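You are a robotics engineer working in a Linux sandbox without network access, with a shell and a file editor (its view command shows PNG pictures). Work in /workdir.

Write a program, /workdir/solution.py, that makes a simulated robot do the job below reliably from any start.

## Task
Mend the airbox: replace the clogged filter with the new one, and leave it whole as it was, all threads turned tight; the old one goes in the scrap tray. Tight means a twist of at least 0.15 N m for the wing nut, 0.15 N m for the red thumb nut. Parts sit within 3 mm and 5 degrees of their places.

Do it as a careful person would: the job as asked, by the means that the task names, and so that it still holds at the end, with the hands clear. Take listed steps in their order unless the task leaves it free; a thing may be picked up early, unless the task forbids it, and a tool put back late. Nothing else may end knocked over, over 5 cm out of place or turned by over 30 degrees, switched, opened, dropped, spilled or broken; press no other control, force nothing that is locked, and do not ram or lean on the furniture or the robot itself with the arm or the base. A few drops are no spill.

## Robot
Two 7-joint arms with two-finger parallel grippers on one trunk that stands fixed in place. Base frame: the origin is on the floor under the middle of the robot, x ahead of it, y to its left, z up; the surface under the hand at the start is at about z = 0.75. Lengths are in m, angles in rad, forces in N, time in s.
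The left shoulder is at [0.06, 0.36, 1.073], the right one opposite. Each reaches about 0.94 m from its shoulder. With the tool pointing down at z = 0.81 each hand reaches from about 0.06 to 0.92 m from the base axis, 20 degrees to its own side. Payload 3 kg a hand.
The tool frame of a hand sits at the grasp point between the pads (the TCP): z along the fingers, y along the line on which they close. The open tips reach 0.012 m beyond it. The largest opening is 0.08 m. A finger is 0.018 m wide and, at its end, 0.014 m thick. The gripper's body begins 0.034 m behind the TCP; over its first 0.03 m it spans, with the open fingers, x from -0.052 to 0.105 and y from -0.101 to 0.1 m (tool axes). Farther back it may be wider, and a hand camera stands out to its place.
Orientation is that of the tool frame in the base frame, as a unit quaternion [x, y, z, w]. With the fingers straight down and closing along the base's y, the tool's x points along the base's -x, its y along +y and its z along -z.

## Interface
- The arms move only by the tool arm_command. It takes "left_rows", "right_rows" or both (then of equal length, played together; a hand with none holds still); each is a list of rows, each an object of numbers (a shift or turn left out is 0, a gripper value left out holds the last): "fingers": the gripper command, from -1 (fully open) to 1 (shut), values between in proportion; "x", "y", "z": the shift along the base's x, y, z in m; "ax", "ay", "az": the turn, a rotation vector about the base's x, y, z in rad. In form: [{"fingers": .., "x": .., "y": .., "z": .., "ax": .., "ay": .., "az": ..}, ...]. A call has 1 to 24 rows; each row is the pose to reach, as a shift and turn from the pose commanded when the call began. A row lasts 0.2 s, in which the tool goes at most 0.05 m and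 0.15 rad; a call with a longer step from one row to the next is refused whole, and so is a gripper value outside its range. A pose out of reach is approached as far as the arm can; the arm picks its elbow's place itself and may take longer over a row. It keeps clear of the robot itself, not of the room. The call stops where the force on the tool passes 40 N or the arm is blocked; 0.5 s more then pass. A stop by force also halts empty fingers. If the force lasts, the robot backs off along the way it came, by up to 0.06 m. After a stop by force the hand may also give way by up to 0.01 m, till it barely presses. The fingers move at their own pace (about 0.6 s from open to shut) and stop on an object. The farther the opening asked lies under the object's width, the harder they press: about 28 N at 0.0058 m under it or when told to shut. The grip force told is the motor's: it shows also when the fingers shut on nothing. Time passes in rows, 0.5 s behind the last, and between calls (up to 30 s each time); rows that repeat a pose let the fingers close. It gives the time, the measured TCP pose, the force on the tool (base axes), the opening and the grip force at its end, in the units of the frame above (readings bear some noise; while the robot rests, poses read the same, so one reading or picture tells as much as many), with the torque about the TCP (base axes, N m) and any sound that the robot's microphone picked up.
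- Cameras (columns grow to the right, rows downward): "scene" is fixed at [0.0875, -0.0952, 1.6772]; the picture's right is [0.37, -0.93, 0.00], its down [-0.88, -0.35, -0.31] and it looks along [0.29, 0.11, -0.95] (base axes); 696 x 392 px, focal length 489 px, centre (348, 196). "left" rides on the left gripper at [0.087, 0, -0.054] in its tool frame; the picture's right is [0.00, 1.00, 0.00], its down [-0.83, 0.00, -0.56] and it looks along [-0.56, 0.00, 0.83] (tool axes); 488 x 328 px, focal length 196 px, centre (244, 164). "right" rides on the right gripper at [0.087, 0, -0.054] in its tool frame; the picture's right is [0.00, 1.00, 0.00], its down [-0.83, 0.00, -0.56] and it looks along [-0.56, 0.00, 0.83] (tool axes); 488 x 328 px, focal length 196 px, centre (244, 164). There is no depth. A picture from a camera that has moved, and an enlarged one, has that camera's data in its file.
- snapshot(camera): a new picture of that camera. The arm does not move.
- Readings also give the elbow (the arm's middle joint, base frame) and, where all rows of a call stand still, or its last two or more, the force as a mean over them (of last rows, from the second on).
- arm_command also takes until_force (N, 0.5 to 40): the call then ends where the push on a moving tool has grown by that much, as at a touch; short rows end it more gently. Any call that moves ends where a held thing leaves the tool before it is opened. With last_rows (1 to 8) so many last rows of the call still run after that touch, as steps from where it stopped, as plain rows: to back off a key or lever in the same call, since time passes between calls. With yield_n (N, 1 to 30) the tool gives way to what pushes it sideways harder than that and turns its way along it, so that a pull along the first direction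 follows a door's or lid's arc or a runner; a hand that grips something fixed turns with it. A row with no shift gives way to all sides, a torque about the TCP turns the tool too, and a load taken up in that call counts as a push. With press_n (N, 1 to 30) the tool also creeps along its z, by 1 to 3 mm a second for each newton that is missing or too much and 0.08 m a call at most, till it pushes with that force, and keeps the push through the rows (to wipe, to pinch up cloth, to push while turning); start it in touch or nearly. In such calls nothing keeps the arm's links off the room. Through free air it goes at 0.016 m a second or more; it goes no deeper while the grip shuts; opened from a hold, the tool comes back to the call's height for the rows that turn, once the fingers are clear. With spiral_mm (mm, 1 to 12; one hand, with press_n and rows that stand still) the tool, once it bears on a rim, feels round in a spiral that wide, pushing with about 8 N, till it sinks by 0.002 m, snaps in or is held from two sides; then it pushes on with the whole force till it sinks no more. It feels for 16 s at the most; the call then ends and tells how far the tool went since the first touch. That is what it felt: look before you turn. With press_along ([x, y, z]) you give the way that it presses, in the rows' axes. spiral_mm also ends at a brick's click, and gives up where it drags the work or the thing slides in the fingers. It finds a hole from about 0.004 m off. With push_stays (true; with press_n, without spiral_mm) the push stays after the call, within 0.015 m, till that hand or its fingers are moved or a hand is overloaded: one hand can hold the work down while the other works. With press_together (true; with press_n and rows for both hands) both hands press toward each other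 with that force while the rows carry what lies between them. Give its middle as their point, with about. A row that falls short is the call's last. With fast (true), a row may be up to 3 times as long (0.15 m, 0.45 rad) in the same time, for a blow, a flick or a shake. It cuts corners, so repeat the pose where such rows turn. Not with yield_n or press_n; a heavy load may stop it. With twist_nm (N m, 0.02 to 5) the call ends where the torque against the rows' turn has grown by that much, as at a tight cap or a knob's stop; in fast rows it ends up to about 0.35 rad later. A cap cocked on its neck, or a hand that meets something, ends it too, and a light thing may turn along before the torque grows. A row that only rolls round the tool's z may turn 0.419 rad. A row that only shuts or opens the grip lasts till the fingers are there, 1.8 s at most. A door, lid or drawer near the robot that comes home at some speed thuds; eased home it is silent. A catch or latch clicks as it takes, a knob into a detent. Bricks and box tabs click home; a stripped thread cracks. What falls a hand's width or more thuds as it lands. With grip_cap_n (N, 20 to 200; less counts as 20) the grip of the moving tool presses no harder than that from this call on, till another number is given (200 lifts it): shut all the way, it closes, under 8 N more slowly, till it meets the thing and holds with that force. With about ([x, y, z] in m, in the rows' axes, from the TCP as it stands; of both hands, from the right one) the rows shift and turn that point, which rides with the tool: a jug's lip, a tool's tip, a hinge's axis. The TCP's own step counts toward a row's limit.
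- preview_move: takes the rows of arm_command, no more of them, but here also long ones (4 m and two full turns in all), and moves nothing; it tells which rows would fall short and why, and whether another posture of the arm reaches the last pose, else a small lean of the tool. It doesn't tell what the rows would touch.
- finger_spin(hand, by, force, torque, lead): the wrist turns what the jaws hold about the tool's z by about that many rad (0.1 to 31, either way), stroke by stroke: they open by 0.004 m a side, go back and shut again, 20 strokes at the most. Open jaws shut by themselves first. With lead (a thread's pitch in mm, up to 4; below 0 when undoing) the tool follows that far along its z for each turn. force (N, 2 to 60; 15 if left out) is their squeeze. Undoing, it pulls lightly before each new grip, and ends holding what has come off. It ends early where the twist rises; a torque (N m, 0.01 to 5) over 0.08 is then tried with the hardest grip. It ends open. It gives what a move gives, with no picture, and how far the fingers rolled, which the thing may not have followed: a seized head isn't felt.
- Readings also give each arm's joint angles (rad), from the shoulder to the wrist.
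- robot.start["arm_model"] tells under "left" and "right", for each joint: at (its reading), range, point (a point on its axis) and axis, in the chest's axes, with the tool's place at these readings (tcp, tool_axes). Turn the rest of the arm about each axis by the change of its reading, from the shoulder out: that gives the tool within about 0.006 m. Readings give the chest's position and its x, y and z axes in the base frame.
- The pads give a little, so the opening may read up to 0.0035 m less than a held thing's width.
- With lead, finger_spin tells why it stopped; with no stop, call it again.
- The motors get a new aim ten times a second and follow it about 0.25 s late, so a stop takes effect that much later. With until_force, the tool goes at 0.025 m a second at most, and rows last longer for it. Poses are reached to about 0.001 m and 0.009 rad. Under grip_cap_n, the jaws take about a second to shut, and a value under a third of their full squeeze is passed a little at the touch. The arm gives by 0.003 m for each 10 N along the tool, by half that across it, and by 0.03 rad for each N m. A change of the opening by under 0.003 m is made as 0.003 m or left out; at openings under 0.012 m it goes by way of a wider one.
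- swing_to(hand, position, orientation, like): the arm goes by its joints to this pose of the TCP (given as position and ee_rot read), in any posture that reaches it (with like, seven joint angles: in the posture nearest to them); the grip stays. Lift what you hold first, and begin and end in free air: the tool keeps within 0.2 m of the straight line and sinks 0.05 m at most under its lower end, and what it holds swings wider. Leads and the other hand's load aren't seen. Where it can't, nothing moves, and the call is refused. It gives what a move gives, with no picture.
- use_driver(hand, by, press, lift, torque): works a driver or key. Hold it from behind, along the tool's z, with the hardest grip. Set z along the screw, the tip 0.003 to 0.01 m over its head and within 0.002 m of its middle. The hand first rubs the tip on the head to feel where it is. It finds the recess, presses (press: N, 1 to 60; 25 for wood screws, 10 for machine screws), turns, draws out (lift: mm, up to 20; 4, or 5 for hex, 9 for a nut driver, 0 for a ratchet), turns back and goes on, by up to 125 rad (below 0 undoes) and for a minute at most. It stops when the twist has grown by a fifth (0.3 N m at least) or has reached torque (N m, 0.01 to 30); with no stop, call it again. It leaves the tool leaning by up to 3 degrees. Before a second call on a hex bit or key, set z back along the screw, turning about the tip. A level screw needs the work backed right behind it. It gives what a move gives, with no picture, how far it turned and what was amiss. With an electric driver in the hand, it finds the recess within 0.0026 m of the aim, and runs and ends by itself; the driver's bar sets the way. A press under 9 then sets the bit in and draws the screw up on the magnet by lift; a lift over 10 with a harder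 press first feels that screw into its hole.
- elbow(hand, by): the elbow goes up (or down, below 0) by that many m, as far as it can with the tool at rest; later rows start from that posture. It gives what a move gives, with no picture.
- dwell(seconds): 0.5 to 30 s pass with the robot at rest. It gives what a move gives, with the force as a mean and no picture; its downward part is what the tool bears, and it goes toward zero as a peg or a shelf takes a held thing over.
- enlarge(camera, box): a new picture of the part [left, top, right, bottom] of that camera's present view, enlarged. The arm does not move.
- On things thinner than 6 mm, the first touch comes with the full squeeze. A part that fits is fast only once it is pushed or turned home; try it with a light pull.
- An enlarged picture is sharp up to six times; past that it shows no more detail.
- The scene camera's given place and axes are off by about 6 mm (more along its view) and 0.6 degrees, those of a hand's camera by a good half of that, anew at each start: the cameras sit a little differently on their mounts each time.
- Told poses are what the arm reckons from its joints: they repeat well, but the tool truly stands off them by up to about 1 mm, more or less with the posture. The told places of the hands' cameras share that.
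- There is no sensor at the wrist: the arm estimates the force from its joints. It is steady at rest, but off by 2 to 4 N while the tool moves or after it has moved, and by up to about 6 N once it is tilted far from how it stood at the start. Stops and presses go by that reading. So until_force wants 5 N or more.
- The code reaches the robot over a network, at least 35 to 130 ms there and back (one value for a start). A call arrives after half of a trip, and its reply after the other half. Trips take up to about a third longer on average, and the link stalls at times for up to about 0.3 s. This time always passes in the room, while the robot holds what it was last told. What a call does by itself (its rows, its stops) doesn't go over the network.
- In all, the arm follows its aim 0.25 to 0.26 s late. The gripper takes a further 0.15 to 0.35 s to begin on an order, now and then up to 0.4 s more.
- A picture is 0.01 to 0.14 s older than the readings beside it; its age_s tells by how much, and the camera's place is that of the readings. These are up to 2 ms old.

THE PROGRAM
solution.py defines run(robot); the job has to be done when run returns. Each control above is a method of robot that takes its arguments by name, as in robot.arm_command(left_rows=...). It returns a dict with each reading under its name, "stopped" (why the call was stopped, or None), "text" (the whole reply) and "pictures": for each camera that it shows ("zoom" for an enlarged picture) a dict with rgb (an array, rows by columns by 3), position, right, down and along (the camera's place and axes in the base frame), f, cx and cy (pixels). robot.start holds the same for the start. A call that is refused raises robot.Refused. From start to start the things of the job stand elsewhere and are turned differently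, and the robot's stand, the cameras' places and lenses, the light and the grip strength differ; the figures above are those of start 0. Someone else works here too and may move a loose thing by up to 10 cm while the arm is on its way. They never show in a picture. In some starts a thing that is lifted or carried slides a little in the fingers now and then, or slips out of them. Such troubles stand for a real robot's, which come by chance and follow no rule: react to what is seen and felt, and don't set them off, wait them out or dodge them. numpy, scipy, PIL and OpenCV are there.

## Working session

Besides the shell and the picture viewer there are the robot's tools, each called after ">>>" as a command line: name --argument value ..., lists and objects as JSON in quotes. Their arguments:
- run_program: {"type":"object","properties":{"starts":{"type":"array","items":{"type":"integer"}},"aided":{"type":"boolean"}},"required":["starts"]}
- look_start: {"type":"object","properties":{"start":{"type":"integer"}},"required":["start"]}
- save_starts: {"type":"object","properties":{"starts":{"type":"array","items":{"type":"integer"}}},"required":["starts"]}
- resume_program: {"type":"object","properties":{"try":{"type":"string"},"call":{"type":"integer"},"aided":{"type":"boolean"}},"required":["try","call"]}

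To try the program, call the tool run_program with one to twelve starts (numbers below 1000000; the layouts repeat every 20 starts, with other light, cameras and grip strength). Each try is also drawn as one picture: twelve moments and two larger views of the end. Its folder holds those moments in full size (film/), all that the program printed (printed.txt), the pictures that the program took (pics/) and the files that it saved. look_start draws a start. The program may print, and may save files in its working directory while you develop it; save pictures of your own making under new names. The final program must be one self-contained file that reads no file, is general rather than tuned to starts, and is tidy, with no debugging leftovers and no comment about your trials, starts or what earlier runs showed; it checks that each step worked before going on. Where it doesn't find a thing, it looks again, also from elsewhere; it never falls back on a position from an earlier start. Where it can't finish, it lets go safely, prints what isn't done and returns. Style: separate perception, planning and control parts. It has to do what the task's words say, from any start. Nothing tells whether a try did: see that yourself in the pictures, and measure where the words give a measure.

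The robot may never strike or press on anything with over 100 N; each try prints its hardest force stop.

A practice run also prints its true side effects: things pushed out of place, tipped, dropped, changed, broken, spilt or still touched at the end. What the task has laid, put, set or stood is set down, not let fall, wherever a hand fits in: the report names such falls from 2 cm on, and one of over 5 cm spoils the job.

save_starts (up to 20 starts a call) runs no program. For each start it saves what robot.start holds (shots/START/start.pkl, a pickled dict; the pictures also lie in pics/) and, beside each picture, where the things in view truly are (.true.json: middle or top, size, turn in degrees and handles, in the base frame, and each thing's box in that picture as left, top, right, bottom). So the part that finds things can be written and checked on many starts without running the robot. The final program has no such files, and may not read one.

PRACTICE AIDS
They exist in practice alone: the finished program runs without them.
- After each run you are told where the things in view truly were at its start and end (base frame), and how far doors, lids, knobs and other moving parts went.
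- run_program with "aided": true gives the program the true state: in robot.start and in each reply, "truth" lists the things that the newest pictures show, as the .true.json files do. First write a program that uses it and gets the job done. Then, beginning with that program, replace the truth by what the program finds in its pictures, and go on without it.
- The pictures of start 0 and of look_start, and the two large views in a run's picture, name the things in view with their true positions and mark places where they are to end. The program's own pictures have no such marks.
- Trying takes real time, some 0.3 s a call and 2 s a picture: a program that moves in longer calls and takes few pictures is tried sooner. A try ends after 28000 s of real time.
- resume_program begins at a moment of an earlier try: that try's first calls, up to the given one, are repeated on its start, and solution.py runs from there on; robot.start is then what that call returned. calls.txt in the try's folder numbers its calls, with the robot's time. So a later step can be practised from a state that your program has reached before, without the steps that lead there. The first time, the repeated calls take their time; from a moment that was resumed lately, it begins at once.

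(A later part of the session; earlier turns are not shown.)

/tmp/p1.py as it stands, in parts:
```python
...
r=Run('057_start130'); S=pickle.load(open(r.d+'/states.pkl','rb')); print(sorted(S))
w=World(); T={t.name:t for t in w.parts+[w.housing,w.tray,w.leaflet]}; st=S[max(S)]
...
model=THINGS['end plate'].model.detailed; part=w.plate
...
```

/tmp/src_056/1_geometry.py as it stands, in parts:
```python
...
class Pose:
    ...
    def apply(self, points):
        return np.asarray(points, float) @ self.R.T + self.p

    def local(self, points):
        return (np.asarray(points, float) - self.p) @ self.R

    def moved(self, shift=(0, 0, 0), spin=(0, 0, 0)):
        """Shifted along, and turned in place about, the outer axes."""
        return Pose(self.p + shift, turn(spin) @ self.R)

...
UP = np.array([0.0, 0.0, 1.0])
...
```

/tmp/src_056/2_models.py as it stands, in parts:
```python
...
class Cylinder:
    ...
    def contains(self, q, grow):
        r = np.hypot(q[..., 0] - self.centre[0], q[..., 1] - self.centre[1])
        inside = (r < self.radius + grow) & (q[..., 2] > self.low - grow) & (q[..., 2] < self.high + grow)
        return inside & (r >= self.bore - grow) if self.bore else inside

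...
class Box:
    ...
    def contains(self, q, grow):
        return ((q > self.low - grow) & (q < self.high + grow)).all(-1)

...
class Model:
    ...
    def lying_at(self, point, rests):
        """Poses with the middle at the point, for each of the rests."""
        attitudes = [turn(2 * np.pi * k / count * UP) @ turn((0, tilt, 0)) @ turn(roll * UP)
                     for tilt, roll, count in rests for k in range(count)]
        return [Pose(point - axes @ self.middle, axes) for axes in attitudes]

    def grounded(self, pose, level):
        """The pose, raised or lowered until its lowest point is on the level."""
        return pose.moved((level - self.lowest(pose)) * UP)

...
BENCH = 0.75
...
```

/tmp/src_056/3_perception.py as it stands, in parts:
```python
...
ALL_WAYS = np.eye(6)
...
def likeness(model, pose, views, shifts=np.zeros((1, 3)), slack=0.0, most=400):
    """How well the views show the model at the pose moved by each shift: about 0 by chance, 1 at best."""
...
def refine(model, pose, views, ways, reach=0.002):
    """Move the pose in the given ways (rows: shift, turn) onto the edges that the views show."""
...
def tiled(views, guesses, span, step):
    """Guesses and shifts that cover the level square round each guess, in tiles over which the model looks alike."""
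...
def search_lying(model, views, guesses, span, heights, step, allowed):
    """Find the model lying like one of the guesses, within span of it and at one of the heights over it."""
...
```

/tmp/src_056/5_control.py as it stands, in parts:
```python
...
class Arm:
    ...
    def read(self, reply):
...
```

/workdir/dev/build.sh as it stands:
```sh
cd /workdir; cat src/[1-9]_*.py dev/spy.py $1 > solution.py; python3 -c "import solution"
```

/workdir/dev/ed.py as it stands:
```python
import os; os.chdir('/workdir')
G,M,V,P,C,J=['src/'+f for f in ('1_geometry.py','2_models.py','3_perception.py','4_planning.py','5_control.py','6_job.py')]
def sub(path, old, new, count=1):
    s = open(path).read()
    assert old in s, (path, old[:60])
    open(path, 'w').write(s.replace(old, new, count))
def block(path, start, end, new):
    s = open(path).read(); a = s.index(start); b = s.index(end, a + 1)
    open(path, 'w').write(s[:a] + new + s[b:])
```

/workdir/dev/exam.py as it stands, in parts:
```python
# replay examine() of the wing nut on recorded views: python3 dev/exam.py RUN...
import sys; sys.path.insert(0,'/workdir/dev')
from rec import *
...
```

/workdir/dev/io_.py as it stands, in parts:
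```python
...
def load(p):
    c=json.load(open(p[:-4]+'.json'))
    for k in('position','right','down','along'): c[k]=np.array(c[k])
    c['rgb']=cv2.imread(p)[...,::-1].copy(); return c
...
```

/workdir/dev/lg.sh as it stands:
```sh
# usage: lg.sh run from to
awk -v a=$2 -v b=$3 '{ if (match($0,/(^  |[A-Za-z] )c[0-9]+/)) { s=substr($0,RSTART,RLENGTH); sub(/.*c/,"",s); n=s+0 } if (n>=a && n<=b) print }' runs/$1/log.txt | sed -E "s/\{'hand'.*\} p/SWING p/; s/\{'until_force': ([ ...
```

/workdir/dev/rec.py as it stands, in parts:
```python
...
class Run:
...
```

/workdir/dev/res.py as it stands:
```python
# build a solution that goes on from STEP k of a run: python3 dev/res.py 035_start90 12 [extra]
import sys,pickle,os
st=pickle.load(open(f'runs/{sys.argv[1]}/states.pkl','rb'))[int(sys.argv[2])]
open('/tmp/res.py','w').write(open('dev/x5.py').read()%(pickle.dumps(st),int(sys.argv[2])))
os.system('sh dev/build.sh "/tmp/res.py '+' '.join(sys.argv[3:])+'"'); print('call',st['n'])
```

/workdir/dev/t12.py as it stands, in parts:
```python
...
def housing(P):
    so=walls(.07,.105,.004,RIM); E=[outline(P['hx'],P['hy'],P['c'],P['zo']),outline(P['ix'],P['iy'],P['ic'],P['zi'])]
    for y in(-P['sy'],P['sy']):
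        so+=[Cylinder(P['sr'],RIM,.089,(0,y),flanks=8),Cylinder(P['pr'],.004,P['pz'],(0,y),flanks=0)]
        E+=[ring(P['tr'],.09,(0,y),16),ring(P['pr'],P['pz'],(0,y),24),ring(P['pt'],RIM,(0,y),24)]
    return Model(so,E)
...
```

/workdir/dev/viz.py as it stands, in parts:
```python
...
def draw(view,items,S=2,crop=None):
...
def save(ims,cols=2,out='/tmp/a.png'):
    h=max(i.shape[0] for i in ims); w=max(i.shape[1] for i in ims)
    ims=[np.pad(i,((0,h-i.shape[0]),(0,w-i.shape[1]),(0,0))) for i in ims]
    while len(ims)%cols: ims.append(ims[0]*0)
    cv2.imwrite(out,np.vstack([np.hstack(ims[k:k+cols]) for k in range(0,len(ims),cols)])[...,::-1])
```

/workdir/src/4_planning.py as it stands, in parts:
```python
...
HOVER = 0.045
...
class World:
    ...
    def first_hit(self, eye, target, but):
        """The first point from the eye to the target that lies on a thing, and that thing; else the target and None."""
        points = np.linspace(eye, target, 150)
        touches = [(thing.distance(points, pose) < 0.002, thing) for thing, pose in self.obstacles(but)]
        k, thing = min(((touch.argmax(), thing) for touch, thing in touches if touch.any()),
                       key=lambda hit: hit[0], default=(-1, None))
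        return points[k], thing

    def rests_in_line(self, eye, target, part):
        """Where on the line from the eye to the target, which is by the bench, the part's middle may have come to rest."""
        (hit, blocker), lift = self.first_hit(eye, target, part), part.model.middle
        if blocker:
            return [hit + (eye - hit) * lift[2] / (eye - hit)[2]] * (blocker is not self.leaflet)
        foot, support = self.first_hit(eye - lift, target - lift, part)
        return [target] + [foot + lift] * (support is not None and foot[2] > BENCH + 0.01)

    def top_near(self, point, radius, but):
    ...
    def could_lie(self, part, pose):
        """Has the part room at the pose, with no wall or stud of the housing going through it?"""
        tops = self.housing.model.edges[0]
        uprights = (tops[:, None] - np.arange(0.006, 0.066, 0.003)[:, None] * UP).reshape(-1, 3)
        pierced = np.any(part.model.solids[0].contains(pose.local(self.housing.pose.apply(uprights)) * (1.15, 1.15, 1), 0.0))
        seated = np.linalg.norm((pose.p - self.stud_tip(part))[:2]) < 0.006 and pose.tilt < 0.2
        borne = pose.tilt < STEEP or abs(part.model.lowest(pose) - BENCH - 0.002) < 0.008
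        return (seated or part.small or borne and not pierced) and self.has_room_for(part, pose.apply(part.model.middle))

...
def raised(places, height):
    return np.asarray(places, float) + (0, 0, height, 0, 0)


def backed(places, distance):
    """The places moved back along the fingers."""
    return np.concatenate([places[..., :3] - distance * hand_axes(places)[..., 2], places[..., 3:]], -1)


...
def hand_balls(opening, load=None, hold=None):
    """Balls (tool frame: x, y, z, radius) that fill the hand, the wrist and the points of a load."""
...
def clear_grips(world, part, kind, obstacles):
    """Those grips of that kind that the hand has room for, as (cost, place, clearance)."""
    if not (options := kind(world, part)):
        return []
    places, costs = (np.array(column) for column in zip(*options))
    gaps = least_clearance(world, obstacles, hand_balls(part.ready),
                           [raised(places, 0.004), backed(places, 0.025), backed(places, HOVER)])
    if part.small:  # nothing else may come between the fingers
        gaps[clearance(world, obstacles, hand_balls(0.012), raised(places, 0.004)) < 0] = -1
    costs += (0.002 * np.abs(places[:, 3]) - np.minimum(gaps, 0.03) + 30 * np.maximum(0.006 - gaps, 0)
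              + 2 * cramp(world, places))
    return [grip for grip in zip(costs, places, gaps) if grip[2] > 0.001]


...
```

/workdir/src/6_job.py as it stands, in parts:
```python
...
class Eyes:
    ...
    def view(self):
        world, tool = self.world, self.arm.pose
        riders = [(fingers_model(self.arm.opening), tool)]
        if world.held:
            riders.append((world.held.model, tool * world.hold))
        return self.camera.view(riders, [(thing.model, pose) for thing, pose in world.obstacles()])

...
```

```bash
cd /workdir && cat >> /tmp/p1.py <<'EOF'
print('---')
from functools import partial
views=[r.view(t) for t in (418,420,422)]
g=[model.grounded(p,BENCH) for p in model.lying_at(np.array([0.3176,0.1797,0.77]),model.rests[1:])]
gs,sh=tiled(views,g,0.12,0.004); sh=sh+0.002*UP
found=[]
for p in gs:
    s=likeness(model,p,views,sh,0.0024,most=90); found+=[(s[k],p.moved(sh[k])) for k in np.argsort(-s)[:8]]
found.sort(key=lambda f:-f[0])
for s,p in found[:25]:
    eyes=p.local([v.pose.p for v in views])
    print(round(s,3),p.p.round(3),round(p.tilt,2),p.R[:,2].round(2),w.could_lie(part,p),(np.abs(eyes[:,2])/np.linalg.norm(eyes,axis=1)).round(2))
q=refine(model,found[0][1],views,ALL_WAYS,0.004); print(q.p,q.tilt,likeness(model,q,views),w.could_lie(part,q))
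EOF
sed -i 's/^for tags in (.*/for tags in ():/' /tmp/p1.py; python3 /tmp/p1.py
```

```text
[-7, -6, -5, -4, -3, -2, -1, 0]
---
0.403 [0.33  0.104 0.79 ] 1.35 [0.   0.98 0.22] True [0.44 0.01 0.47]
0.391 [0.326 0.104 0.79 ] 1.35 [0.   0.98 0.22] True [0.44 0.01 0.47]
0.368 [0.42  0.226 0.782] 0.85 [0.23 0.71 0.66] True [0.21 0.04 0.54]
0.363 [0.416 0.226 0.782] 0.85 [0.23 0.71 0.66] True [0.21 0.04 0.54]
0.35 [0.4   0.23  0.782] 0.85 [0.23 0.71 0.66] True [0.22 0.05 0.54]
0.349 [0.334 0.104 0.79 ] 1.35 [0.   0.98 0.22] True [0.43 0.01 0.48]
0.346 [0.424 0.226 0.782] 0.85 [0.23 0.71 0.66] True [0.21 0.04 0.54]
0.346 [0.404 0.23  0.782] 0.85 [0.23 0.71 0.66] True [0.22 0.04 0.54]
0.346 [0.412 0.226 0.782] 0.85 [0.23 0.71 0.66] True [0.22 0.05 0.55]
0.344 [0.245 0.284 0.79 ] 1.35 [-0.98  0.    0.22] True [0.39 0.07 0.44]
0.343 [0.412 0.23  0.782] 0.85 [0.23 0.71 0.66] True [0.21 0.04 0.53]
0.34 [0.245 0.28  0.79 ] 1.35 [-0.98  0.    0.22] True [0.39 0.07 0.45]
0.34 [0.4   0.226 0.782] 0.85 [0.23 0.71 0.66] True [0.23 0.06 0.55]
0.337 [0.37  0.083 0.79 ] 1.35 [-0.   -0.98  0.22] False [0.13 0.33 0.18]
0.337 [0.374 0.083 0.79 ] 1.35 [-0.   -0.98  0.22] False [0.13 0.33 0.18]
0.333 [0.245 0.288 0.79 ] 1.35 [-0.98  0.    0.22] True [0.39 0.07 0.44]
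0.332 [0.33  0.108 0.79 ] 1.35 [0.   0.98 0.22] True [0.42 0.01 0.46]
0.332 [0.378 0.083 0.79 ] 1.35 [-0.   -0.98  0.22] False [0.13 0.33 0.18]
0.332 [0.259 0.276 0.782] 0.85 [-0.75  0.    0.66] True [0.78 0.34 0.06]
0.331 [0.259 0.28  0.782] 0.85 [-0.75  0.    0.66] True [0.77 0.33 0.06]
0.328 [0.259 0.284 0.782] 0.85 [-0.75  0.    0.66] True [0.77 0.33 0.06]
0.328 [0.35  0.087 0.79 ] 1.35 [-0.   -0.98  0.22] False [0.13 0.35 0.16]
0.328 [0.245 0.064 0.79 ] 1.35 [-0.98  0.    0.22] True [0.39 0.1  0.44]
0.327 [0.241 0.288 0.79 ] 1.35 [-0.98  0.    0.22] True [0.38 0.08 0.45]
0.327 [0.245 0.276 0.79 ] 1.35 [-0.98  0.    0.22] True [0.4  0.07 0.45]
[0.3283 0.1031 0.7872] 1.396992911410852 [0.44] False
```

```bash
cd /workdir && cat > /tmp/e2.py <<'EOF'
import sys; sys.path.insert(0,'/workdir/dev')
from ed import *
sub(P, '''        if blocker:
            return [hit + (eye - hit) * lift[2] / (eye - hit)[2]] * (blocker is not self.leaflet)
        foot, support = self.first_hit(eye - lift, target - lift, part)
        return [target] + [foot + lift] * (support is not None and foot[2] > BENCH + 0.01)
''', '''        if blocker:
            return [] if blocker is self.leaflet else [hit + (eye - hit) * lift[2] / (eye - hit)[2]]
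        foot, support = self.first_hit(eye - lift, target - lift, part)
        return [target, foot + lift] if support and foot[2] > BENCH + 0.01 else [target]
''')
sub(P, '''        pierced = np.any(part.model.solids[0].contains(pose.local(self.housing.pose.apply(uprights)) * (1.15, 1.15, 1), 0.0))
''', '''        uprights = pose.local(self.housing.pose.apply(uprights)) * (1.15, 1.15, 1)
        pierced = all(part.model.solids[0].contains(uprights + slack * UP, 0.0).any() for slack in (-0.003, 0, 0.003))
''')
EOF
python3 /tmp/e2.py; cat dev/res2.py; sh dev/lg.sh 057_start133 578 660 170 | grep -v '^clues' | awk 'NR<8 || /grip|uf8|STOP|examined|HUNT| n1 /' | head -60
```

```text
# go on after logged slips: python3 dev/res2.py RUN:CALL:STEP:PART[:NSTEPS] ...
import sys,pickle,os
S={}
for a in sys.argv[1:]:
    run,call,step,part,*n=a.split(':'); t=float([l for l in open(f'runs/{run}/calls.txt') if l.split()[0]==call][0].split()[1])
    S[t]=(pickle.load(open(f'runs/{run}/states.pkl','rb'))[int(step)],int(step),part,int(n[0]) if n else 99)
open('/tmp/res.py','w').write('''
ST = pickle.loads(%r)
def _run(robot):
    job = Job(robot); st, k, name, n = ST[min(ST, key=lambda t: abs(t - robot.start['t']))]; restore(st)
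    w, h = job.world, job.handler; h.arm.aim, h.arm.aim_yaw = h.arm.pose, h.arm.yaw; part = [p for p in w.parts if name in p.name][0]
    w.inside = [p for p in w.inside if p is not part]; part.pose = Pose.level(*h.arm.pose.p[:2], BENCH, part.pose.yaw)
    steps_ = [('hunt', lambda: h.eyes.hunt(part))] + [('aside', lambda: h.set_aside(part))] * (n == 0) + job.steps()[k:k + n]
    job.steps = lambda: steps_
    job.run()
''' % pickle.dumps(S))
os.system('sh dev/build.sh /tmp/res.py')
  c578 t945 n3  p[0.4608,-0.3651,0.8113] y-1.57 F[0.4,-2.5,0.9] w0.0316 g37.2 q0.3,-0.3  
  c579 t947 n3  p[0.4716,-0.3624,0.8102] y-1.31 F[0.5,-0.9,1.1] w0.0 g28.6 q0.3,-0.3 STOP3 held thing left tool; commanded pose is now measured 
  c580 t949 n0 {'seconds': 1.5} p[0.4716,-0.3625,0.8103] y-1.31 F[0.6,-1.0,1.1] w0.0 g29.1 q0.3,-0.3  
SLIPPED c581 wing nut [ 0.47 -0.36  0.81] T([0.5,-0.39,0.756],-115.0,90) H([0.516,-0.156],-88.0)
  c582 t950 n1  p[0.4716,-0.3625,0.8103] y-1.31 F[0.7,-0.9,1.2] w0.0464 g0.0 q0.3,-0.3  
  c583 t952 n4  p[0.4712,-0.362,0.8556] y-1.31 F[2.3,-1.6,-2.8] w0.0464 g0.1 q0.2,-0.3  
HUNT c583 wing nut
examined c606 wing nut at[0.5078,-0.3933,0.7563] yaw154.6 err[0.59 0.16 0.28] tyaw-25.0 tilt90 1.5776 [0.5012,-0.3899,0.756] 0.8221
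grip c610 wing nut [0.494,-0.387,0.764,-0.44,-0.2]
  c611 t997 n1  p[0.4854,-0.3824,0.8081] y-0.44 F[-0.5,-1.0,0.4] w0.0464 g0.1 q0.3,-0.3  
  c612 t998 n5 uf8 p[0.4894,-0.3846,0.7861] y-0.44 F[0.0,-0.8,1.9] w0.0464 g0.0 q0.3,-0.3  
  c613 t1000 n6 uf8 p[0.4928,-0.3861,0.7679] y-0.44 F[0.3,-0.4,0.4] w0.0464 g0.1 q0.4,-0.2 STOP6 force on tool passed its limit at 40 N (readings are 
HUNT c614 wing nut
examined c635 wing nut at[0.5076,-0.3932,0.7566] yaw154.8 err[0.44 0.26 0.79] tyaw-25.0 tilt90 1.5509 [0.5011,-0.39,0.756] 0.8281
grip c647 wing nut [0.494,-0.386,0.765,2.694,0.2]
  c648 t1054 n1  p[0.4858,-0.3824,0.8086] y2.69 F[0.3,1.0,0.4] w0.0464 g0.0 q0.3,-0.3  
  c649 t1056 n5 uf8 p[0.4905,-0.3841,0.7858] y2.69 F[0.3,-0.6,-0.5] w0.0464 g0.0 q0.3,-0.3  
  c650 t1058 n6 uf8 p[0.4923,-0.3867,0.7676] y2.69 F[-0.1,-0.4,0.8] w0.0464 g0.0 q0.4,-0.3 STOP6 force on tool passed its limit at 40 N (readings are 
HUNT c651 wing nut
```

```bash
cd /workdir && python3 - <<'EOF'
import sys; sys.path.insert(0,'/workdir/dev')
from ed import *
sub(P, "[raised(places, 0.004), backed(places, 0.025), backed(places, HOVER)])", "[raised(places, 0.002), backed(places, 0.025), backed(places, HOVER)])")
sub(P, "hand_balls(0.012), raised(places, 0.004)) < 0]", "hand_balls(0.012), raised(places, 0.002)) < 0]")
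EOF
grep -nE 'THROWN|HUNT|clues|examined|STEP|TRIAL|inside|pour|grip c|SLIP' runs/057_start135/log.txt | awk -F: '$1>300' | cut -c1-210 | head -70
```

```text
303:THROWN c323 wing nut T([0.587, -0.171, 0.755], 31.0, 120) H([0.521, -0.106], -100.0)
304:HUNT c323 wing nut
315:clues c337 wing nut [] T([0.587, -0.171, 0.755], 31.0, 120) H([0.521, -0.106], -100.0)
316:clues c338 wing nut [] T([0.587, -0.171, 0.755], 31.0, 120) H([0.521, -0.106], -100.0)
317:clues c339 wing nut [[0.549, -0.389, 0.817], [0.578, -0.192, 0.777]] T([0.587, -0.171, 0.755], 31.0, 120) H([0.521, -0.106], -100.0)
323:examined c348 wing nut at[0.5909, -0.1775, 0.7586] yaw121.2 err[ 0.3  -0.51 -0.28] tyaw121.0 tilt120 2.0829 [0.5778, -0.1919, 0.7766] 0.4657
324:examined c348 wing nut at[0.5909, -0.1775, 0.7586] yaw121.3 err[ 0.3  -0.49 -0.33] tyaw121.0 tilt120 2.0862 [0.5873, -0.1715, 0.7547] 0.4651
329:examined c356 wing nut at[0.5337, -0.3739, 0.8262] yaw-46.7 1.5917 [0.5489, -0.3889, 0.8172] 0.5505
330:examined c356 wing nut at[0.565, -0.3637, 0.8297] yaw75.3 1.5932 [0.5413, -0.3713, 0.826] 0.5615
333:clues c360 wing nut [] T([0.587, -0.171, 0.755], 31.0, 120) H([0.521, -0.106], -100.0)
335:clues c363 wing nut [[0.991, -0.983, 0.758]] TNone H([0.521, -0.106], -100.0)
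338:clues c367 wing nut [] TNone H([0.521, -0.106], -100.0)
340:clues c370 wing nut [] TNone H([0.521, -0.106], -100.0)
343:clues c374 wing nut [] TNone H([0.521, -0.106], -100.0)
345:clues c377 wing nut [[1.174, -1.252, 0.758]] T([0.587, -0.171, 0.755], 31.0, 120) H([0.521, -0.106], -100.0)
349:clues c382 wing nut [] TNone H([0.521, -0.106], -100.0)
351:clues c385 wing nut [] TNone H([0.521, -0.106], -100.0)
358:    h.pilot.travel(raised(best[1], 0.045)); arm.rise(rng.uniform(-0.02, 0.0)); h.let_go(BENCH); note('THROWN', part, peek=True); h.eyes.hunt(part); return True
364:STEP c385 0
369:grip c390 end plate [0.508, -0.104, 0.829, -0.181, 0.0]
385:STEP c406 1
392:grip c413 clogged filter [0.508, -0.104, 0.813, -0.181, 0.0]
411:STEP c432 2
418:grip c439 new filter [0.588, -0.399, 0.809, 0.0, 0.0]
437:STEP c459 3
438:TRIAL plate
448:grip c469 end plate [0.639, 0.096, 0.767, 2.626, 0.0]
514:examined c541 end plate at[0.5938, -0.3434, 0.7494] yaw0.1 err[-0.14 -1.37 -0.13] tyaw157.0 tilt0 0.0081 [0.5938, -0.3426, 0.7575] 0.8386
516:STEP c541 4
521:grip c546 end plate [0.594, -0.343, 0.767, -0.261, 0.0]
540:STEP c566 5
541:TRIAL fit wing
542:STEP c566 6
548:HUNT c571 wing nut
558:clues c584 wing nut [[0.551, -0.142, 0.83]] T([0.587, -0.172, 0.756], 31.0, 116) H([0.522, -0.107], -100.0)
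562:examined c591 wing nut at[0.5729, -0.1258, 0.8224] yaw163.5 2.1532 [0.5509, -0.1416, 0.8297] 0.2946
563:clues c592 wing nut [[0.569, -0.125, 0.83]] TNone H([0.522, -0.107], -100.0)
566:examined c598 wing nut at[0.5771, -0.1093, 0.8041] yaw165.1 3.0854 [0.5683, -0.1145, 0.8093] 0.2430
567:clues c599 wing nut [[0.55, -0.215, 0.83], [0.578, -0.192, 0.777]] TNone H([0.522, -0.107], -100.0)
572:examined c607 wing nut at[0.5907, -0.1782, 0.7583] yaw121.1 err[ 0.14  0.12 -1.13] tyaw121.0 tilt116 2.0080 [0.5764, -0.1872, 0.77] 0.4338
573:examined c607 wing nut at[0.5907, -0.1782, 0.7583] yaw121.1 err[ 0.15  0.1  -1.09] tyaw121.0 tilt116 2.0081 [0.5871, -0.1719, 0.7549] 0.4369
578:examined c615 wing nut at[0.535, -0.2126, 0.8219] yaw-102.9 1.6621 [0.5505, -0.2153, 0.8296] 0.1234
581:clues c619 wing nut [] T([0.587, -0.172, 0.756], 31.0, 116) H([0.522, -0.107], -100.0)
583:clues c622 wing nut [[0.992, -0.986, 0.758], [0.528, -0.15, 0.83]] TNone H([0.522, -0.107], -100.0)
587:examined c629 wing nut at[0.5075, -0.1466, 0.8263] yaw12.2 1.5797 [0.5279, -0.1501, 0.8296] 0.3658
590:clues c633 wing nut [[0.565, -0.108, 0.83], [0.57, -0.084, 0.83]] TNone H([0.522, -0.107], -100.0)
594:examined c640 wing nut at[0.5597, -0.0968, 0.8201] yaw-16.2 1.4799 [0.5697, -0.0836, 0.8296] 0.3266
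597:examined c646 wing nut at[0.5747, -0.1134, 0.8235] yaw164.6 2.1343 [0.5651, -0.1079, 0.8296] 0.2684
600:clues c650 wing nut [[0.365, -0.329, 0.758]] TNone H([0.522, -0.107], -100.0)
605:examined c658 wing nut at[0.3747, -0.3339, 0.7461] yaw-7.4 1.5111 [0.3647, -0.3294, 0.758] 0.1778
611:clues c665 wing nut [] TNone H([0.522, -0.107], -100.0)
614:clues c669 wing nut [[1.123, -1.139, 0.758], [1.142, -1.092, 0.758], [1.166, -1.237, 0.758]] T([0.587, -0.172, 0.756], 31.0, 116) H([0.522, -0.107], -100.0)
617:clues c673 wing nut [[0.571, -0.042, 0.83]] TNone H([0.522, -0.107], -100.0)
621:examined c680 wing nut at[0.577, -0.0617, 0.8384] yaw164.3 2.0272 [0.571, -0.0417, 0.8297] 0.1700
624:clues c684 wing nut [[0.523, -0.045, 0.83], [0.527, -0.013, 0.83]] T([0.587, -0.172, 0.756], 31.0, 116) H([0.522, -0.107], -100.0)
628:examined c691 wing nut at[0.5182, -0.0298, 0.8429] yaw-100.7 1.5620 [0.5272, -0.0129, 0.8296] 0.3124
631:examined c697 wing nut at[0.5071, -0.063, 0.8256] yaw-106.3 3.1283 [0.5231, -0.0451, 0.8296] 0.5126
632:examined c697 wing nut at[0.5115, -0.0637, 0.8029] yaw75.5 0.0213 [0.5071, -0.0629, 0.8176] 0.6077
633:STEP c697 4
637:grip c701 end plate [0.508, -0.105, 0.829, -0.176, 0.0]
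653:STEP c717 5
660:grip c724 new filter [0.508, -0.105, 0.813, -0.176, 0.0]
676:STEP c740 6
681:inside c748 wing nut [[0.649, -0.744, 0.012]] TNone H([0.522, -0.107], -100.0)
683:inside c751 wing nut [] TNone H([0.522, -0.107], -100.0)
684:HUNT c751 wing nut
689:clues c759 wing nut [] T([0.587, -0.172, 0.756], 31.0, 116) H([0.522, -0.107], -100.0)
690:clues c760 wing nut [] T([0.587, -0.172, 0.756], 31.0, 116) H([0.522, -0.107], -100.0)
691:clues c761 wing nut [[0.599, -0.166, 0.758]] T([0.587, -0.172, 0.756], 31.0, 116) H([0.522, -0.107], -100.0)
695:examined c768 wing nut at[0.5908, -0.1788, 0.7592] yaw120.9 err[ 0.28 -0.48 -0.28] tyaw121.0 tilt116 2.0185 [0.5998, -0.1711, 0.7675] 0.3888
```

```bash
cd /workdir && cat > /tmp/v2.py <<'EOF'
import sys; sys.path.insert(0,'/workdir/dev')
from rec import *
r=Run('057_start135'); ims=[]
for t in sorted(r.R):
    if 337<=t<=348 or 692<=t<=697:
        v=r.view(t)
        if v.zoom or 340<=t<=348: ims.append(cv2.resize(cv2.imread(r.F[t]),(488,328))); print(t,v.zoom)
ims=ims[:6]
while len(ims)%3: ims.append(np.zeros_like(ims[0]))
cv2.imwrite('/tmp/a.png',np.vstack([np.hstack(ims[i:i+3]) for i in range(0,len(ims),3)]))
EOF
python3 /tmp/v2.py
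```

```text
343 False
344 True
347 False
348 True
694 True
697 True
```

View /tmp/a.png

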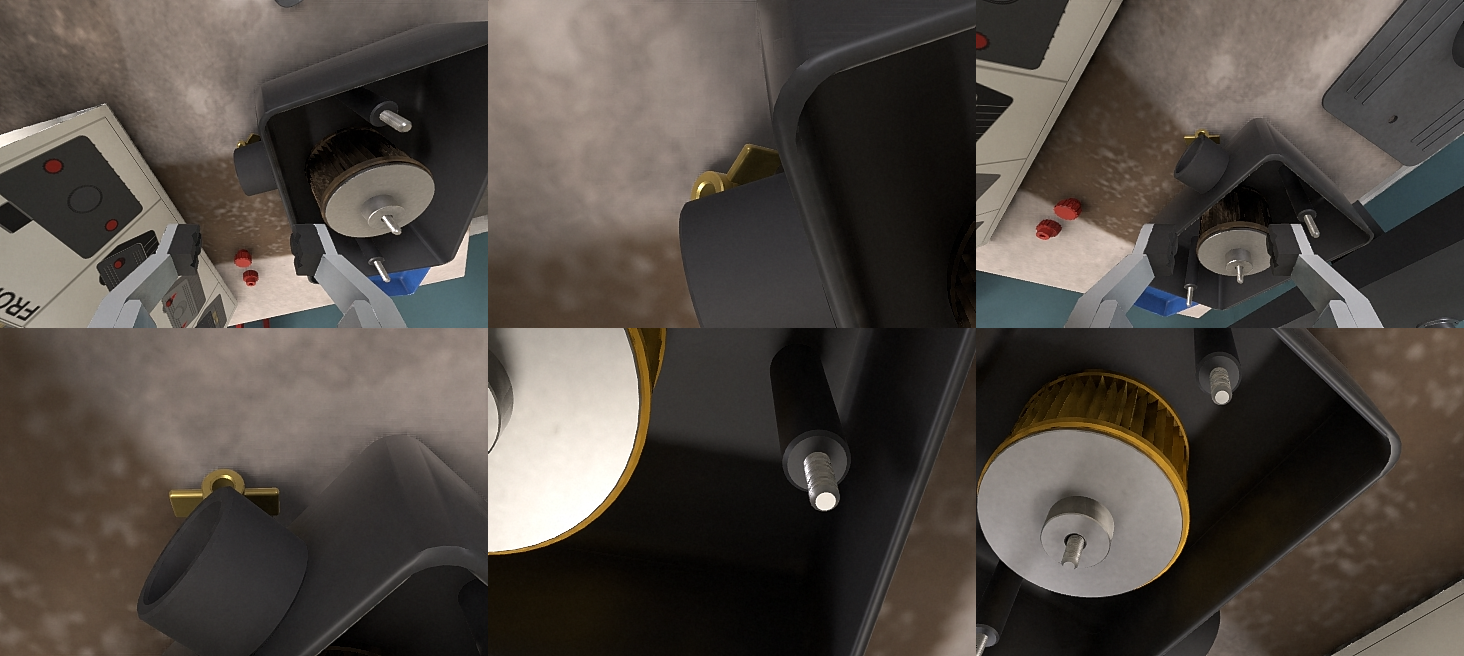

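```bash
cd /workdir && python3 - <<'EOF'
import pickle
for run in ('057_start130','057_start133'):
    S=pickle.load(open(f'runs/{run}/states.pkl','rb')); print(run,{k:v['inside'] for k,v in S.items()})
EOF
grep -n "STEP" runs/057_start130/log.txt runs/057_start133/log.txt | cut -c1-60; cat dev/spy.py | head -80
```

```text
057_start130 {-7: [], -6: ['right thumb nut', 'left thumb nut', 'wing nut', 'cover', 'end plate', 'clogged filter'], -5: ['left thumb nut', 'wing nut', 'cover', 'end plate', 'clogged filter'], -4: ['left thumb nut', 'wing nut', 'cover', 'end plate', 'clogged filter'], -3: ['wing nut', 'cover', 'end plate', 'clogged filter'], -2: ['wing nut', 'end plate', 'clogged filter'], -1: ['end plate', 'clogged filter'], 0: ['end plate', 'clogged filter']}
057_start133 {-7: [], -6: ['right thumb nut', 'left thumb nut', 'wing nut', 'cover', 'end plate', 'clogged filter'], -5: ['left thumb nut', 'wing nut', 'cover', 'end plate', 'clogged filter'], -4: ['left thumb nut', 'wing nut', 'cover', 'end plate', 'clogged filter'], -3: ['wing nut', 'cover', 'end plate', 'clogged filter'], -2: ['wing nut', 'end plate', 'clogged filter'], -1: ['end plate', 'clogged filter'], 0: ['end plate', 'clogged filter'], 1: ['clogged filter'], 2: [], 3: ['new filter'], 4: ['new filter'], 5: ['new filter', 'end plate'], 6: ['new filter', 'end plate']}
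runs/057_start130/log.txt:1:STEP c0 -7
runs/057_start130/log.txt:18:STEP c28 -6
runs/057_start130/log.txt:116:STEP c131 -5
runs/057_start130/log.txt:174:STEP c191 -4
runs/057_start130/log.txt:230:STEP c250 -3
runs/057_start130/log.txt:254:STEP c274 -2
runs/057_start130/log.txt:320:STEP c344 -1
runs/057_start130/log.txt:375:STEP c401 0
runs/057_start133/log.txt:1:STEP c0 -7
runs/057_start133/log.txt:18:STEP c28 -6
runs/057_start133/log.txt:78:STEP c90 -5
runs/057_start133/log.txt:121:STEP c135 -4
runs/057_start133/log.txt:176:STEP c193 -3
runs/057_start133/log.txt:197:STEP c214 -2
runs/057_start133/log.txt:256:STEP c277 -1
runs/057_start133/log.txt:305:STEP c329 0
runs/057_start133/log.txt:326:STEP c350 1
runs/057_start133/log.txt:352:STEP c376 2
runs/057_start133/log.txt:378:STEP c403 3
runs/057_start133/log.txt:438:STEP c466 4
runs/057_start133/log.txt:463:STEP c492 5
runs/057_start133/log.txt:465:STEP c492 6


# ---- dev only ----
import pickle, traceback, time
np.set_printoptions(precision=2, suppress=True, linewidth=200)
class Spy:
    def __init__(s, robot):
        s.r = robot; s.start = robot.start; s.Refused = robot.Refused; s.n = 0; s.truth = robot.start.get('truth') or []; s.f = open('log.txt', 'w'); s.t = 0; s.T = {}
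    def log(s, *a): print(*a, file=s.f, flush=True)
    def __getattr__(s, name):
        def call(**kw):
            s.n += 1
            r = getattr(s.r, name)(**kw)
            for p in (r.get('pictures') or {}).values(): p['tag'] = s.n
            if 'truth' in r and name == 'snapshot':
                s.truth = r['truth']; stale(s)
                for t in s.truth:
                    if 'centre' in t and any(k in t['name'] for k in ('tray', 'leaflet', 'filter housing')):
                        o = s.T.get(t['name'])
                        if o and np.abs(np.subtract(o['centre'], t['centre'])).max() > 0.008: s.log('   MOVED', s.n, t['name'], o['centre'], o['yaw'], t['centre'], t['yaw'])
                        s.T[t['name']] = t
            if 'right_position' in r:
                s.t = r['t']; o = {k: v for k, v in kw.items() if not k.endswith('rows')}
                g = lambda k: r[('left_' if 'left_rows' in kw or kw.get('hand') == 'left' else 'right_') + k]
                s.log(f"  c{s.n} t{r['t']:.0f} n{len(kw.get('right_rows', []))} {o or ''} p{g('position')} y{Pose(R=Rotation.from_quat(g('ee_rot')).as_matrix()).yaw:.2f} F{g('contact_force')} Mz{g('moment')[2]} w{g('grip_width')} g{g('grip_force')} q{g('joint angles')[1]:.1f},{g('joint angles')[2]:.1f}", short(r['stopped']), r.get('heard') or '')
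            return r
        return call
STALE = set(); LOST = [None]
def stale(s):
    w = JOB.world
    for th in w.parts + [w.tray, w.housing]:
        if th.pose is None: continue
        t = truth_of(th, th.pose.p)
        if t and ('thumb' not in th.name or sum('thumb' in x['name'] for x in s.truth) == 2):
            d = np.linalg.norm(np.array(t['centre'][:2]) - th.pose.p[:2]); key = (th.name, round(t['centre'][0], 2), round(t['centre'][1], 2))
            if d > 0.022 and not (th.pose.p[2] == BENCH and th is LOST[0]) and key not in STALE: STALE.add(key); s.log(f'STALE c{s.n}', th.name, th.pose.p[:2], '->', t['centre'], t['yaw'], t['tilt'])
STATES = {}
def checkpoint(k):
    w = JOB.world; pk = lambda p: p and (p.p.tolist(), p.R.tolist())
    STATES[k] = dict(n=SPY.n, t=SPY.t, things={t.name: pk(t.pose) for t in w.parts + [w.housing, w.tray, w.leaflet]}, corner=pk(w.corner), inside=[p.name for p in w.inside],
                     error=pk(JOB.camera.error), aim=pk(JOB.arm.aim), aim_yaw=float(JOB.arm.aim_yaw))
    pickle.dump(STATES, open('states.pkl', 'wb'))
def restore(st):
    w = JOB.world; T = {t.name: t for t in w.parts + [w.housing, w.tray, w.leaflet]}; un = lambda p: p and Pose(*p)
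    for n, p in st['things'].items(): T[n].pose = un(p)
    w.corner, w.inside, JOB.camera.error, JOB.arm.aim, JOB.arm.aim_yaw = un(st['corner']), [T[n] for n in st['inside']], un(st['error']), un(st['aim']), st['aim_yaw']
def short(t):
    import re
    return 'STOP ' + re.sub(r'stopped in |\(right hand\)|the | on tool', '', t)[:60] if t else ''
SPY = None; REC = []
KEY = {'cover': 'cover', 'housing': 'filter housing', 'scrap tray': 'scrap tray'}
def truth_of(thing, near):
    key = KEY.get(thing.name, 'thumb' if 'thumb' in thing.name else thing.name)
    c = [t for t in SPY.truth if key in t['name'] and 'centre' in t]
    return min(c, key=lambda t: np.linalg.norm(np.array(t['centre'])[:2] - near[:2]), default=None)
def note(what, *a, peek=False):
    out = []; thing = None
    if what == 'STEP': checkpoint(a[0])
    if what == "SLIPPED": LOST[0] = a[0]
    if what == "grip": LOST[0] = None
    for x in a:
        if isinstance(x, Thing): thing = x; out.append(x.name)
        elif isinstance(x, Pose) and thing is not None and x is a[1]:
            t = truth_of(thing, x.p); mid = x.apply((0.014 * (thing.name == "housing"), 0, (thing.model.height if thing.name != "housing" else .09) / 2))
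            out.append(f"at{np.round(x.p, 4).tolist()} yaw{np.degrees(x.yaw):.1f}" + (f" err{(mid - t['centre']) * 1000} tyaw{t['yaw'] + 90} tilt{t['tilt']}" if t else ''))
        elif isinstance(x, Pose): out.append(f"p{x.p * 1000} r{np.degrees(turn_vector(x.R @ DOWN))}")
        elif isinstance(x, float): out.append(f"{x:.4f}")
        else: out.append(str(x))
    if peek and SPY.start.get('truth') is not None:
        SPY.snapshot(camera='right'); t = truth_of(thing, JOB.arm.pose.p); h = truth_of(JOB.world.housing, JOB.arm.pose.p)
        out.append(f"T{t and (t['centre'], t['yaw'], t['tilt'])} H{h and (h['centre'][:2], h['yaw'])}")
    SPY.log(f"{what} c{SPY.n}", *out)
_vi = View.__init__
def _view_init(self, picture, *a, **k):
    _vi(self, picture, *a, **k)
    if 'tag' in picture:
        names = {id(t.model): t.name for t in JOB.world.parts + [JOB.world.housing, JOB.world.tray, JOB.world.leaflet]}
        pk = lambda L: [(names.get(id(m), 'fingers'), p.p, p.R) for m, p in L]
        REC.append(dict(tag=picture['tag'], err=(JOB.camera.error.p, JOB.camera.error.R), opening=JOB.arm.opening, riders=pk(self.riders), others=pk(self.blockers[len(self.riders):]), truth=SPY.truth))
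View.__init__ = _view_init
```

```bash
cd /workdir && python3 - <<'EOF'
s=open('dev/res2.py').read()
s=s.replace("[int(step)],int(step),part","[int(step.split('/')[0])],int(step.split('/')[-1]),part")
open('dev/res2.py','w').write(s)
EOF
python3 dev/res2.py "057_start130:415:0/5:end plate:1" "057_start133:583:6/9:wing nut:1"; sed -n '415,416p' runs/057_start130/calls.txt | cut -c1-100
```

```text
415 743.8 s arm_command
416 744.8 s arm_command
```

>>> resume_program --try "057_start130" --call 415 --aided true

```text
start 130: the program ran to its end; ended at 1463 s after 270 calls; force stops 0; side effects: none; picture: runs/058_start130/film.png
truly, at the start (base frame, m): air filter housing middle [0.374, -0.01, 0.795], turned -98.0 degrees; new filter middle [0.393, -0.202, 0.779], turned 155.0 degrees; housing cover middle [0.36, -0.009, 0.836], turned -98.0 degrees; red thumb nut middle [0.371, 0.071, 0.833], turned -98.0 degrees; red thumb nut middle [0.35, -0.088, 0.833], turned -98.0 degrees; scrap tray top [0.43, 0.308, 0.754], turned -99.0 degrees; scrap tray middle [0.43, 0.308, 0.765], turned -99.0 degrees; airbox leaflet middle [0.616, -0.027, 0.883], turned -91.0 degrees
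truly, at the end (base frame, m): air filter housing middle [0.374, -0.01, 0.795], turned -94.0 degrees; new filter middle [0.393, -0.202, 0.779], turned 155.0 degrees; filter end plate middle [0.328, 0.11, 0.789], turned -11.0 degrees; housing cover middle [0.398, -0.347, 0.766], turned 0.0 degrees; wing nut middle [0.514, 0.119, 0.756], turned 85.0 degrees; red thumb nut middle [0.502, 0.222, 0.759], turned 110.0 degrees; red thumb nut middle [0.392, 0.234, 0.759], turned -45.0 degrees; clogged filter middle [0.359, -0.009, 0.783], turned -94.0 degrees; scrap tray top [0.43, 0.309, 0.754], turned -99.0 degrees
Looking for the end plate.
Stopped: the end plate was not found.
Not done: hunt; take off the end plate.
cpu 490
```

>>> resume_program --try "057_start133" --call 583 --aided true

```text
start 133: the program ran to its end; ended at 1249 s after 186 calls; force stops 0; side effects: none; picture: runs/059_start133/film.png
truly, at the start (base frame, m): air filter housing middle [0.515, -0.159, 0.795], turned -91.0 degrees; new filter middle [0.565, -0.421, 0.779], turned 129.0 degrees; housing cover middle [0.501, -0.159, 0.836], turned -91.0 degrees; red thumb nut middle [0.502, -0.079, 0.833], turned -91.0 degrees; red thumb nut middle [0.5, -0.239, 0.833], turned -91.0 degrees; scrap tray top [0.482, 0.077, 0.754], turned -84.0 degrees; scrap tray middle [0.482, 0.077, 0.765], turned -84.0 degrees
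truly, at the end (base frame, m): air filter housing middle [0.517, -0.155, 0.795], turned -89.0 degrees; new filter middle [0.504, -0.156, 0.783], turned 130.0 degrees; filter end plate middle [0.504, -0.156, 0.819], turned -34.0 degrees; housing cover middle [0.425, -0.402, 0.766], turned -90.0 degrees; wing nut middle [0.503, -0.156, 0.835], turned -122.0 degrees; red thumb nut middle [0.664, -0.311, 0.759], turned 138.0 degrees; red thumb nut middle [0.568, 0.127, 0.761], turned -138.0 degrees; clogged filter middle [0.482, 0.077, 0.783], turned -90.0 degrees; scrap tray top [0.482, 0.077, 0.754], turned -84.0 degrees
Looking for the wing nut.
The wing nut bears 0.29 N m.
The airbox is mended.
cpu 64
```

```bash
cd /workdir; grep -nE 'HUNT|clues|examined' runs/058_start130/log.txt | cut -c1-150 | head -40
```

```text
2:HUNT c0 end plate
8:clues c8 end plate at[0.3857, 0.292, 0.7532] yaw-0.2 err[ 57.2  182.23 -28.34] tyaw79.0 tilt83 0.0702 0.1600 0.1792 T([0.328, 0.11, 0.789], -11.0, 8
9:clues c9 end plate at[0.3585, -0.0062, 0.8111] yaw0.0 err[  30.52 -115.9    29.64] tyaw79.0 tilt83 0.0434 0.0900 0.3780 T([0.328, 0.11, 0.789], -11.
16:examined c21 end plate at[0.357, -0.0088, 0.8123] yaw-0.3 err[  28.81 -118.77   30.83] tyaw79.0 tilt83 0.0299 [0.3585, -0.0059, 0.8186] 0.3261
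17:clues c22 end plate at[0.3272, 0.1027, 0.7883] yaw86.7 err[-0.33  0.08  0.29] tyaw79.0 tilt83 1.4415 0.1200 0.4838 T([0.328, 0.11, 0.789], -11.0, 8
24:examined c34 end plate at[0.3282, 0.1039, 0.7877] yaw89.7 err[0.19 1.22 0.16] tyaw79.0 tilt83 1.3694 [0.3277, 0.1101, 0.7893] 0.4616
25:clues c35 end plate at[0.3963, 0.2297, 0.7613] yaw1.3 err[ 67.86 120.57 -20.29] tyaw79.0 tilt83 0.1299 0.0900 0.1492 T([0.328, 0.11, 0.789], -11.0,
34:clues c47 end plate at[0.2706, 0.0845, 0.7513] yaw-0.6 err[-57.98 -25.89 -30.28] tyaw79.0 tilt83 0.0975 0.1600 0.1725 T([0.328, 0.11, 0.789], -11.0
35:clues c48 end plate at[0.3581, 0.0009, 0.8181] yaw-0.3 err[  29.53 -109.38   36.53] tyaw79.0 tilt83 0.0819 0.0900 0.2340 T([0.328, 0.11, 0.789], -1
36:clues c49 end plate at[0.311, -0.0065, 0.787] yaw-8.7 err[ -10.68 -117.26    1.94] tyaw79.0 tilt83 1.0143 0.1200 0.4511 T([0.328, 0.11, 0.789], -11
41:examined c59 end plate at[0.3203, 0.0031, 0.7659] yaw157.3 err[ -11.61 -105.22  -16.86] tyaw79.0 tilt83 0.5982 [0.3173, -0.0073, 0.7909] 0.1549
42:clues c60 end plate at[0.3597, 0.0096, 0.8122] yaw-0.6 err[  31.79 -100.54   30.71] tyaw79.0 tilt83 0.0271 0.0900 0.2439 T([0.328, 0.11, 0.789], -1
51:clues c72 end plate at[0.3936, 0.3434, 0.7553] yaw0.5 err[ 65.19 233.5  -26.21] tyaw79.0 tilt83 0.0539 0.1600 0.1552 T([0.328, 0.11, 0.789], -11.0,
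52:clues c73 end plate at[0.3378, 0.025, 0.8337] yaw-0.1 err[ 10.42 -85.13  52.13] tyaw79.0 tilt83 0.0777 0.0900 0.3698 T([0.328, 0.11, 0.789], -11.0,
58:examined c84 end plate at[0.3384, -0.0028, 0.8303] yaw67.3 err[  12.13 -109.01   47.47] tyaw79.0 tilt83 0.5927 [0.3384, 0.0249, 0.8411] 0.1822
59:clues c85 end plate at[0.3261, 0.3887, 0.7859] yaw90.0 err[ -1.9  285.88  -0.97] tyaw79.0 tilt83 1.2850 0.1200 0.5360 T([0.328, 0.11, 0.789], -11.0
71:examined c102 end plate at[0.3062, 0.3699, 0.7781] yaw106.7 0.8917 [0.3261, 0.3959, 0.788] 0.1165
72:clues c103 end plate at[0.3972, 0.302, 0.7909] yaw0.5 0.1026 0.0900 0.1781 TNone H([0.374, -0.01], -94.0)
77:clues c111 end plate at[0.4453, -0.0539, 0.7541] yaw2.8 err[ 117.19 -163.15  -27.47] tyaw79.0 tilt83 0.1046 0.1600 0.2049 T([0.328, 0.11, 0.789], -
78:clues c112 end plate at[0.3609, -0.0075, 0.8112] yaw0.4 err[  33.22 -117.17   29.72] tyaw79.0 tilt83 0.0636 0.0900 0.3451 T([0.328, 0.11, 0.789], -
86:examined c125 end plate at[0.3581, -0.0085, 0.8114] yaw0.1 err[  29.89 -118.35   29.94] tyaw79.0 tilt83 0.0358 [0.3612, -0.0072, 0.8187] 0.3102
87:clues c126 end plate at[0.549, 0.0092, 0.7869] yaw179.3 err[ 213.99 -100.68    0.47] tyaw79.0 tilt83 1.2244 0.1200 0.3747 T([0.328, 0.11, 0.789], -
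95:examined c139 end plate at[0.517, 0.0299, 0.7776] yaw-18.0 0.9357 [0.542, 0.0093, 0.7895] 0.2890
96:clues c140 end plate at[0.5005, 0.1833, 0.7889] yaw0.2 0.0596 0.0900 0.1968 TNone H([0.374, -0.01], -94.0)
102:clues c149 end plate at[0.6201, 0.2008, 0.7585] yaw-0.1 err[292.87  91.59 -23.05] tyaw79.0 tilt83 0.1442 0.1600 0.1038 T([0.328, 0.11, 0.789], -11
103:clues c150 end plate at[0.3459, -0.0195, 0.8079] yaw0.1 err[  18.04 -129.72   26.42] tyaw79.0 tilt83 0.0384 0.0900 0.4599 T([0.328, 0.11, 0.789], 
104:clues c151 end plate at[0.4274, 0.3776, 0.7847] yaw90.1 err[ 99.35 274.22  -0.89] tyaw79.0 tilt83 1.0936 0.1200 0.4450 T([0.328, 0.11, 0.789], -11
112:examined c164 end plate at[0.4418, 0.3644, 0.7826] yaw61.6 1.3265 [0.4274, 0.3842, 0.7881] 0.1892
113:clues c165 end plate at[0.4764, 0.2296, 0.7781] yaw-2.7 0.2750 0.0900 0.1351 TNone H([0.374, -0.01], -94.0)
121:clues c176 end plate at[0.3074, -0.0637, 0.7535] yaw1.0 err[ -20.01 -173.85  -28.04] tyaw79.0 tilt83 0.0877 0.1600 0.1349 T([0.328, 0.11, 0.789], 
122:clues c177 end plate at[0.3602, -0.0111, 0.8108] yaw-0.0 err[  32.34 -121.55   29.26] tyaw79.0 tilt83 0.0653 0.0900 0.2877 T([0.328, 0.11, 0.789],
123:clues c178 end plate at[0.2501, -0.1669, 0.7859] yaw-179.5 err[ -84.51 -276.95    0.36] tyaw79.0 tilt83 1.0891 0.1200 0.4577 T([0.328, 0.11, 0.789
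134:examined c194 end plate at[0.2554, -0.1833, 0.7783] yaw180.0 err[ -78.65 -293.33   -6.2 ] tyaw79.0 tilt83 0.9342 [0.2435, -0.167, 0.7894] 0.2263
135:clues c195 end plate at[0.3915, -0.204, 0.8044] yaw-3.9 err[  63.09 -313.9    22.85] tyaw79.0 tilt83 0.0526 0.0900 0.4027 T([0.328, 0.11, 0.789], 
141:examined c206 end plate at[0.3909, -0.2022, 0.8073] yaw0.7 err[  62.69 -312.15   25.82] tyaw79.0 tilt83 0.0303 [0.3911, -0.2039, 0.8118] 0.3271
146:clues c214 end plate at[0.4796, -0.068, 0.7467] yaw0.7 err[ 150.44 -179.19  -35.03] tyaw79.0 tilt83 0.2230 0.1600 0.1552 T([0.328, 0.11, 0.789], -
147:clues c215 end plate at[0.3576, -0.0264, 0.8135] yaw0.6 err[  30.33 -135.73   31.95] tyaw79.0 tilt83 0.1307 0.0900 0.2099 T([0.328, 0.11, 0.789], 
148:clues c216 end plate at[0.5469, 0.002, 0.7855] yaw166.5 err[ 212.33 -106.5    -0.29] tyaw79.0 tilt83 1.1274 0.1200 0.4422 T([0.328, 0.11, 0.789], 
154:examined c227 end plate at[0.5371, 0.0306, 0.7877] yaw-35.9 0.8580 [0.5403, 0.0035, 0.7887] 0.2829
155:clues c228 end plate at[0.4188, -0.2043, 0.8213] yaw0.1 0.0872 0.0900 0.2277 TNone H([0.374, -0.01], -94.0)
```

```bash
cd /workdir && cat > /tmp/p2.py <<'EOF'
import sys; sys.path.insert(0,'/workdir/dev')
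from rec import *
import time
r=Run('058_start130'); model=THINGS['end plate'].model.detailed
views=[r.view(t) for t in sorted(r.R) if 23<=t<=34]; views=[v for v in views if v.zoom]; print([v.tag for v in views])
point=np.array([0.3277,0.1101,0.7893]); span=0.012+0.3*model.radius
for rests in ([(1.35,0,24)],[(1.45,0,24)],[(1.5,0,24)],[(1.5,0,36)]):
    t=time.time(); pose,score=search_lying(model,views,model.lying_at(point,rests),span,np.linspace(-.6,.6,9)*span,0.0015,lambda p:True)
    print(rests,pose.p.round(4),round(pose.tilt,3),pose.R[:,2].round(3),round(score,3),[round(float(likeness(model,pose,[v])[0]),2) for v in views],round(time.time()-t,1))
    for reach in (0.0015,0.003,0.005):
        q=refine(model,pose,views,ALL_WAYS,reach); print('   ',reach,round(q.tilt,3),q.R[:,2].round(3),likeness(model,q,views))
save([draw(v,[(model,pose)],1) for v in views],3)
EOF
python3 /tmp/p2.py
```

```text
[26, 29, 34]
[(1.35, 0, 24)] [0.3281 0.1039 0.7876] 1.369 [0.006 0.98  0.2  ] 0.462 [0.49, 0.49, 0.39] 6.7
    0.0015 1.401 [0.013 0.986 0.169] [0.4982]
    0.003 1.441 [0.071 0.989 0.13 ] [0.6934]
    0.005 1.441 [0.071 0.989 0.13 ] [0.6927]
[(1.45, 0, 24)] [0.3274 0.103  0.7882] 1.441 [0.071 0.989 0.13 ] 0.691 [0.74, 0.67, 0.63] 6.6
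    0.0015 1.441 [0.071 0.989 0.13 ] [0.6933]
    0.003 1.441 [0.071 0.989 0.13 ] [0.6941]
    0.005 1.441 [0.071 0.989 0.129] [0.6935]
[(1.5, 0, 24)] [0.3274 0.103  0.7882] 1.441 [0.071 0.989 0.13 ] 0.692 [0.74, 0.67, 0.63] 6.3
    0.0015 1.441 [0.071 0.989 0.13 ] [0.6917]
    0.003 1.441 [0.071 0.989 0.13 ] [0.6912]
    0.005 1.441 [0.071 0.989 0.13 ] [0.6917]
[(1.5, 0, 36)] [0.3274 0.103  0.7882] 1.441 [0.071 0.989 0.13 ] 0.692 [0.74, 0.67, 0.63] 8.3
    0.0015 1.441 [0.071 0.989 0.13 ] [0.6917]
    0.003 1.441 [0.071 0.989 0.13 ] [0.6912]
    0.005 1.441 [0.071 0.989 0.13 ] [0.6917]
```

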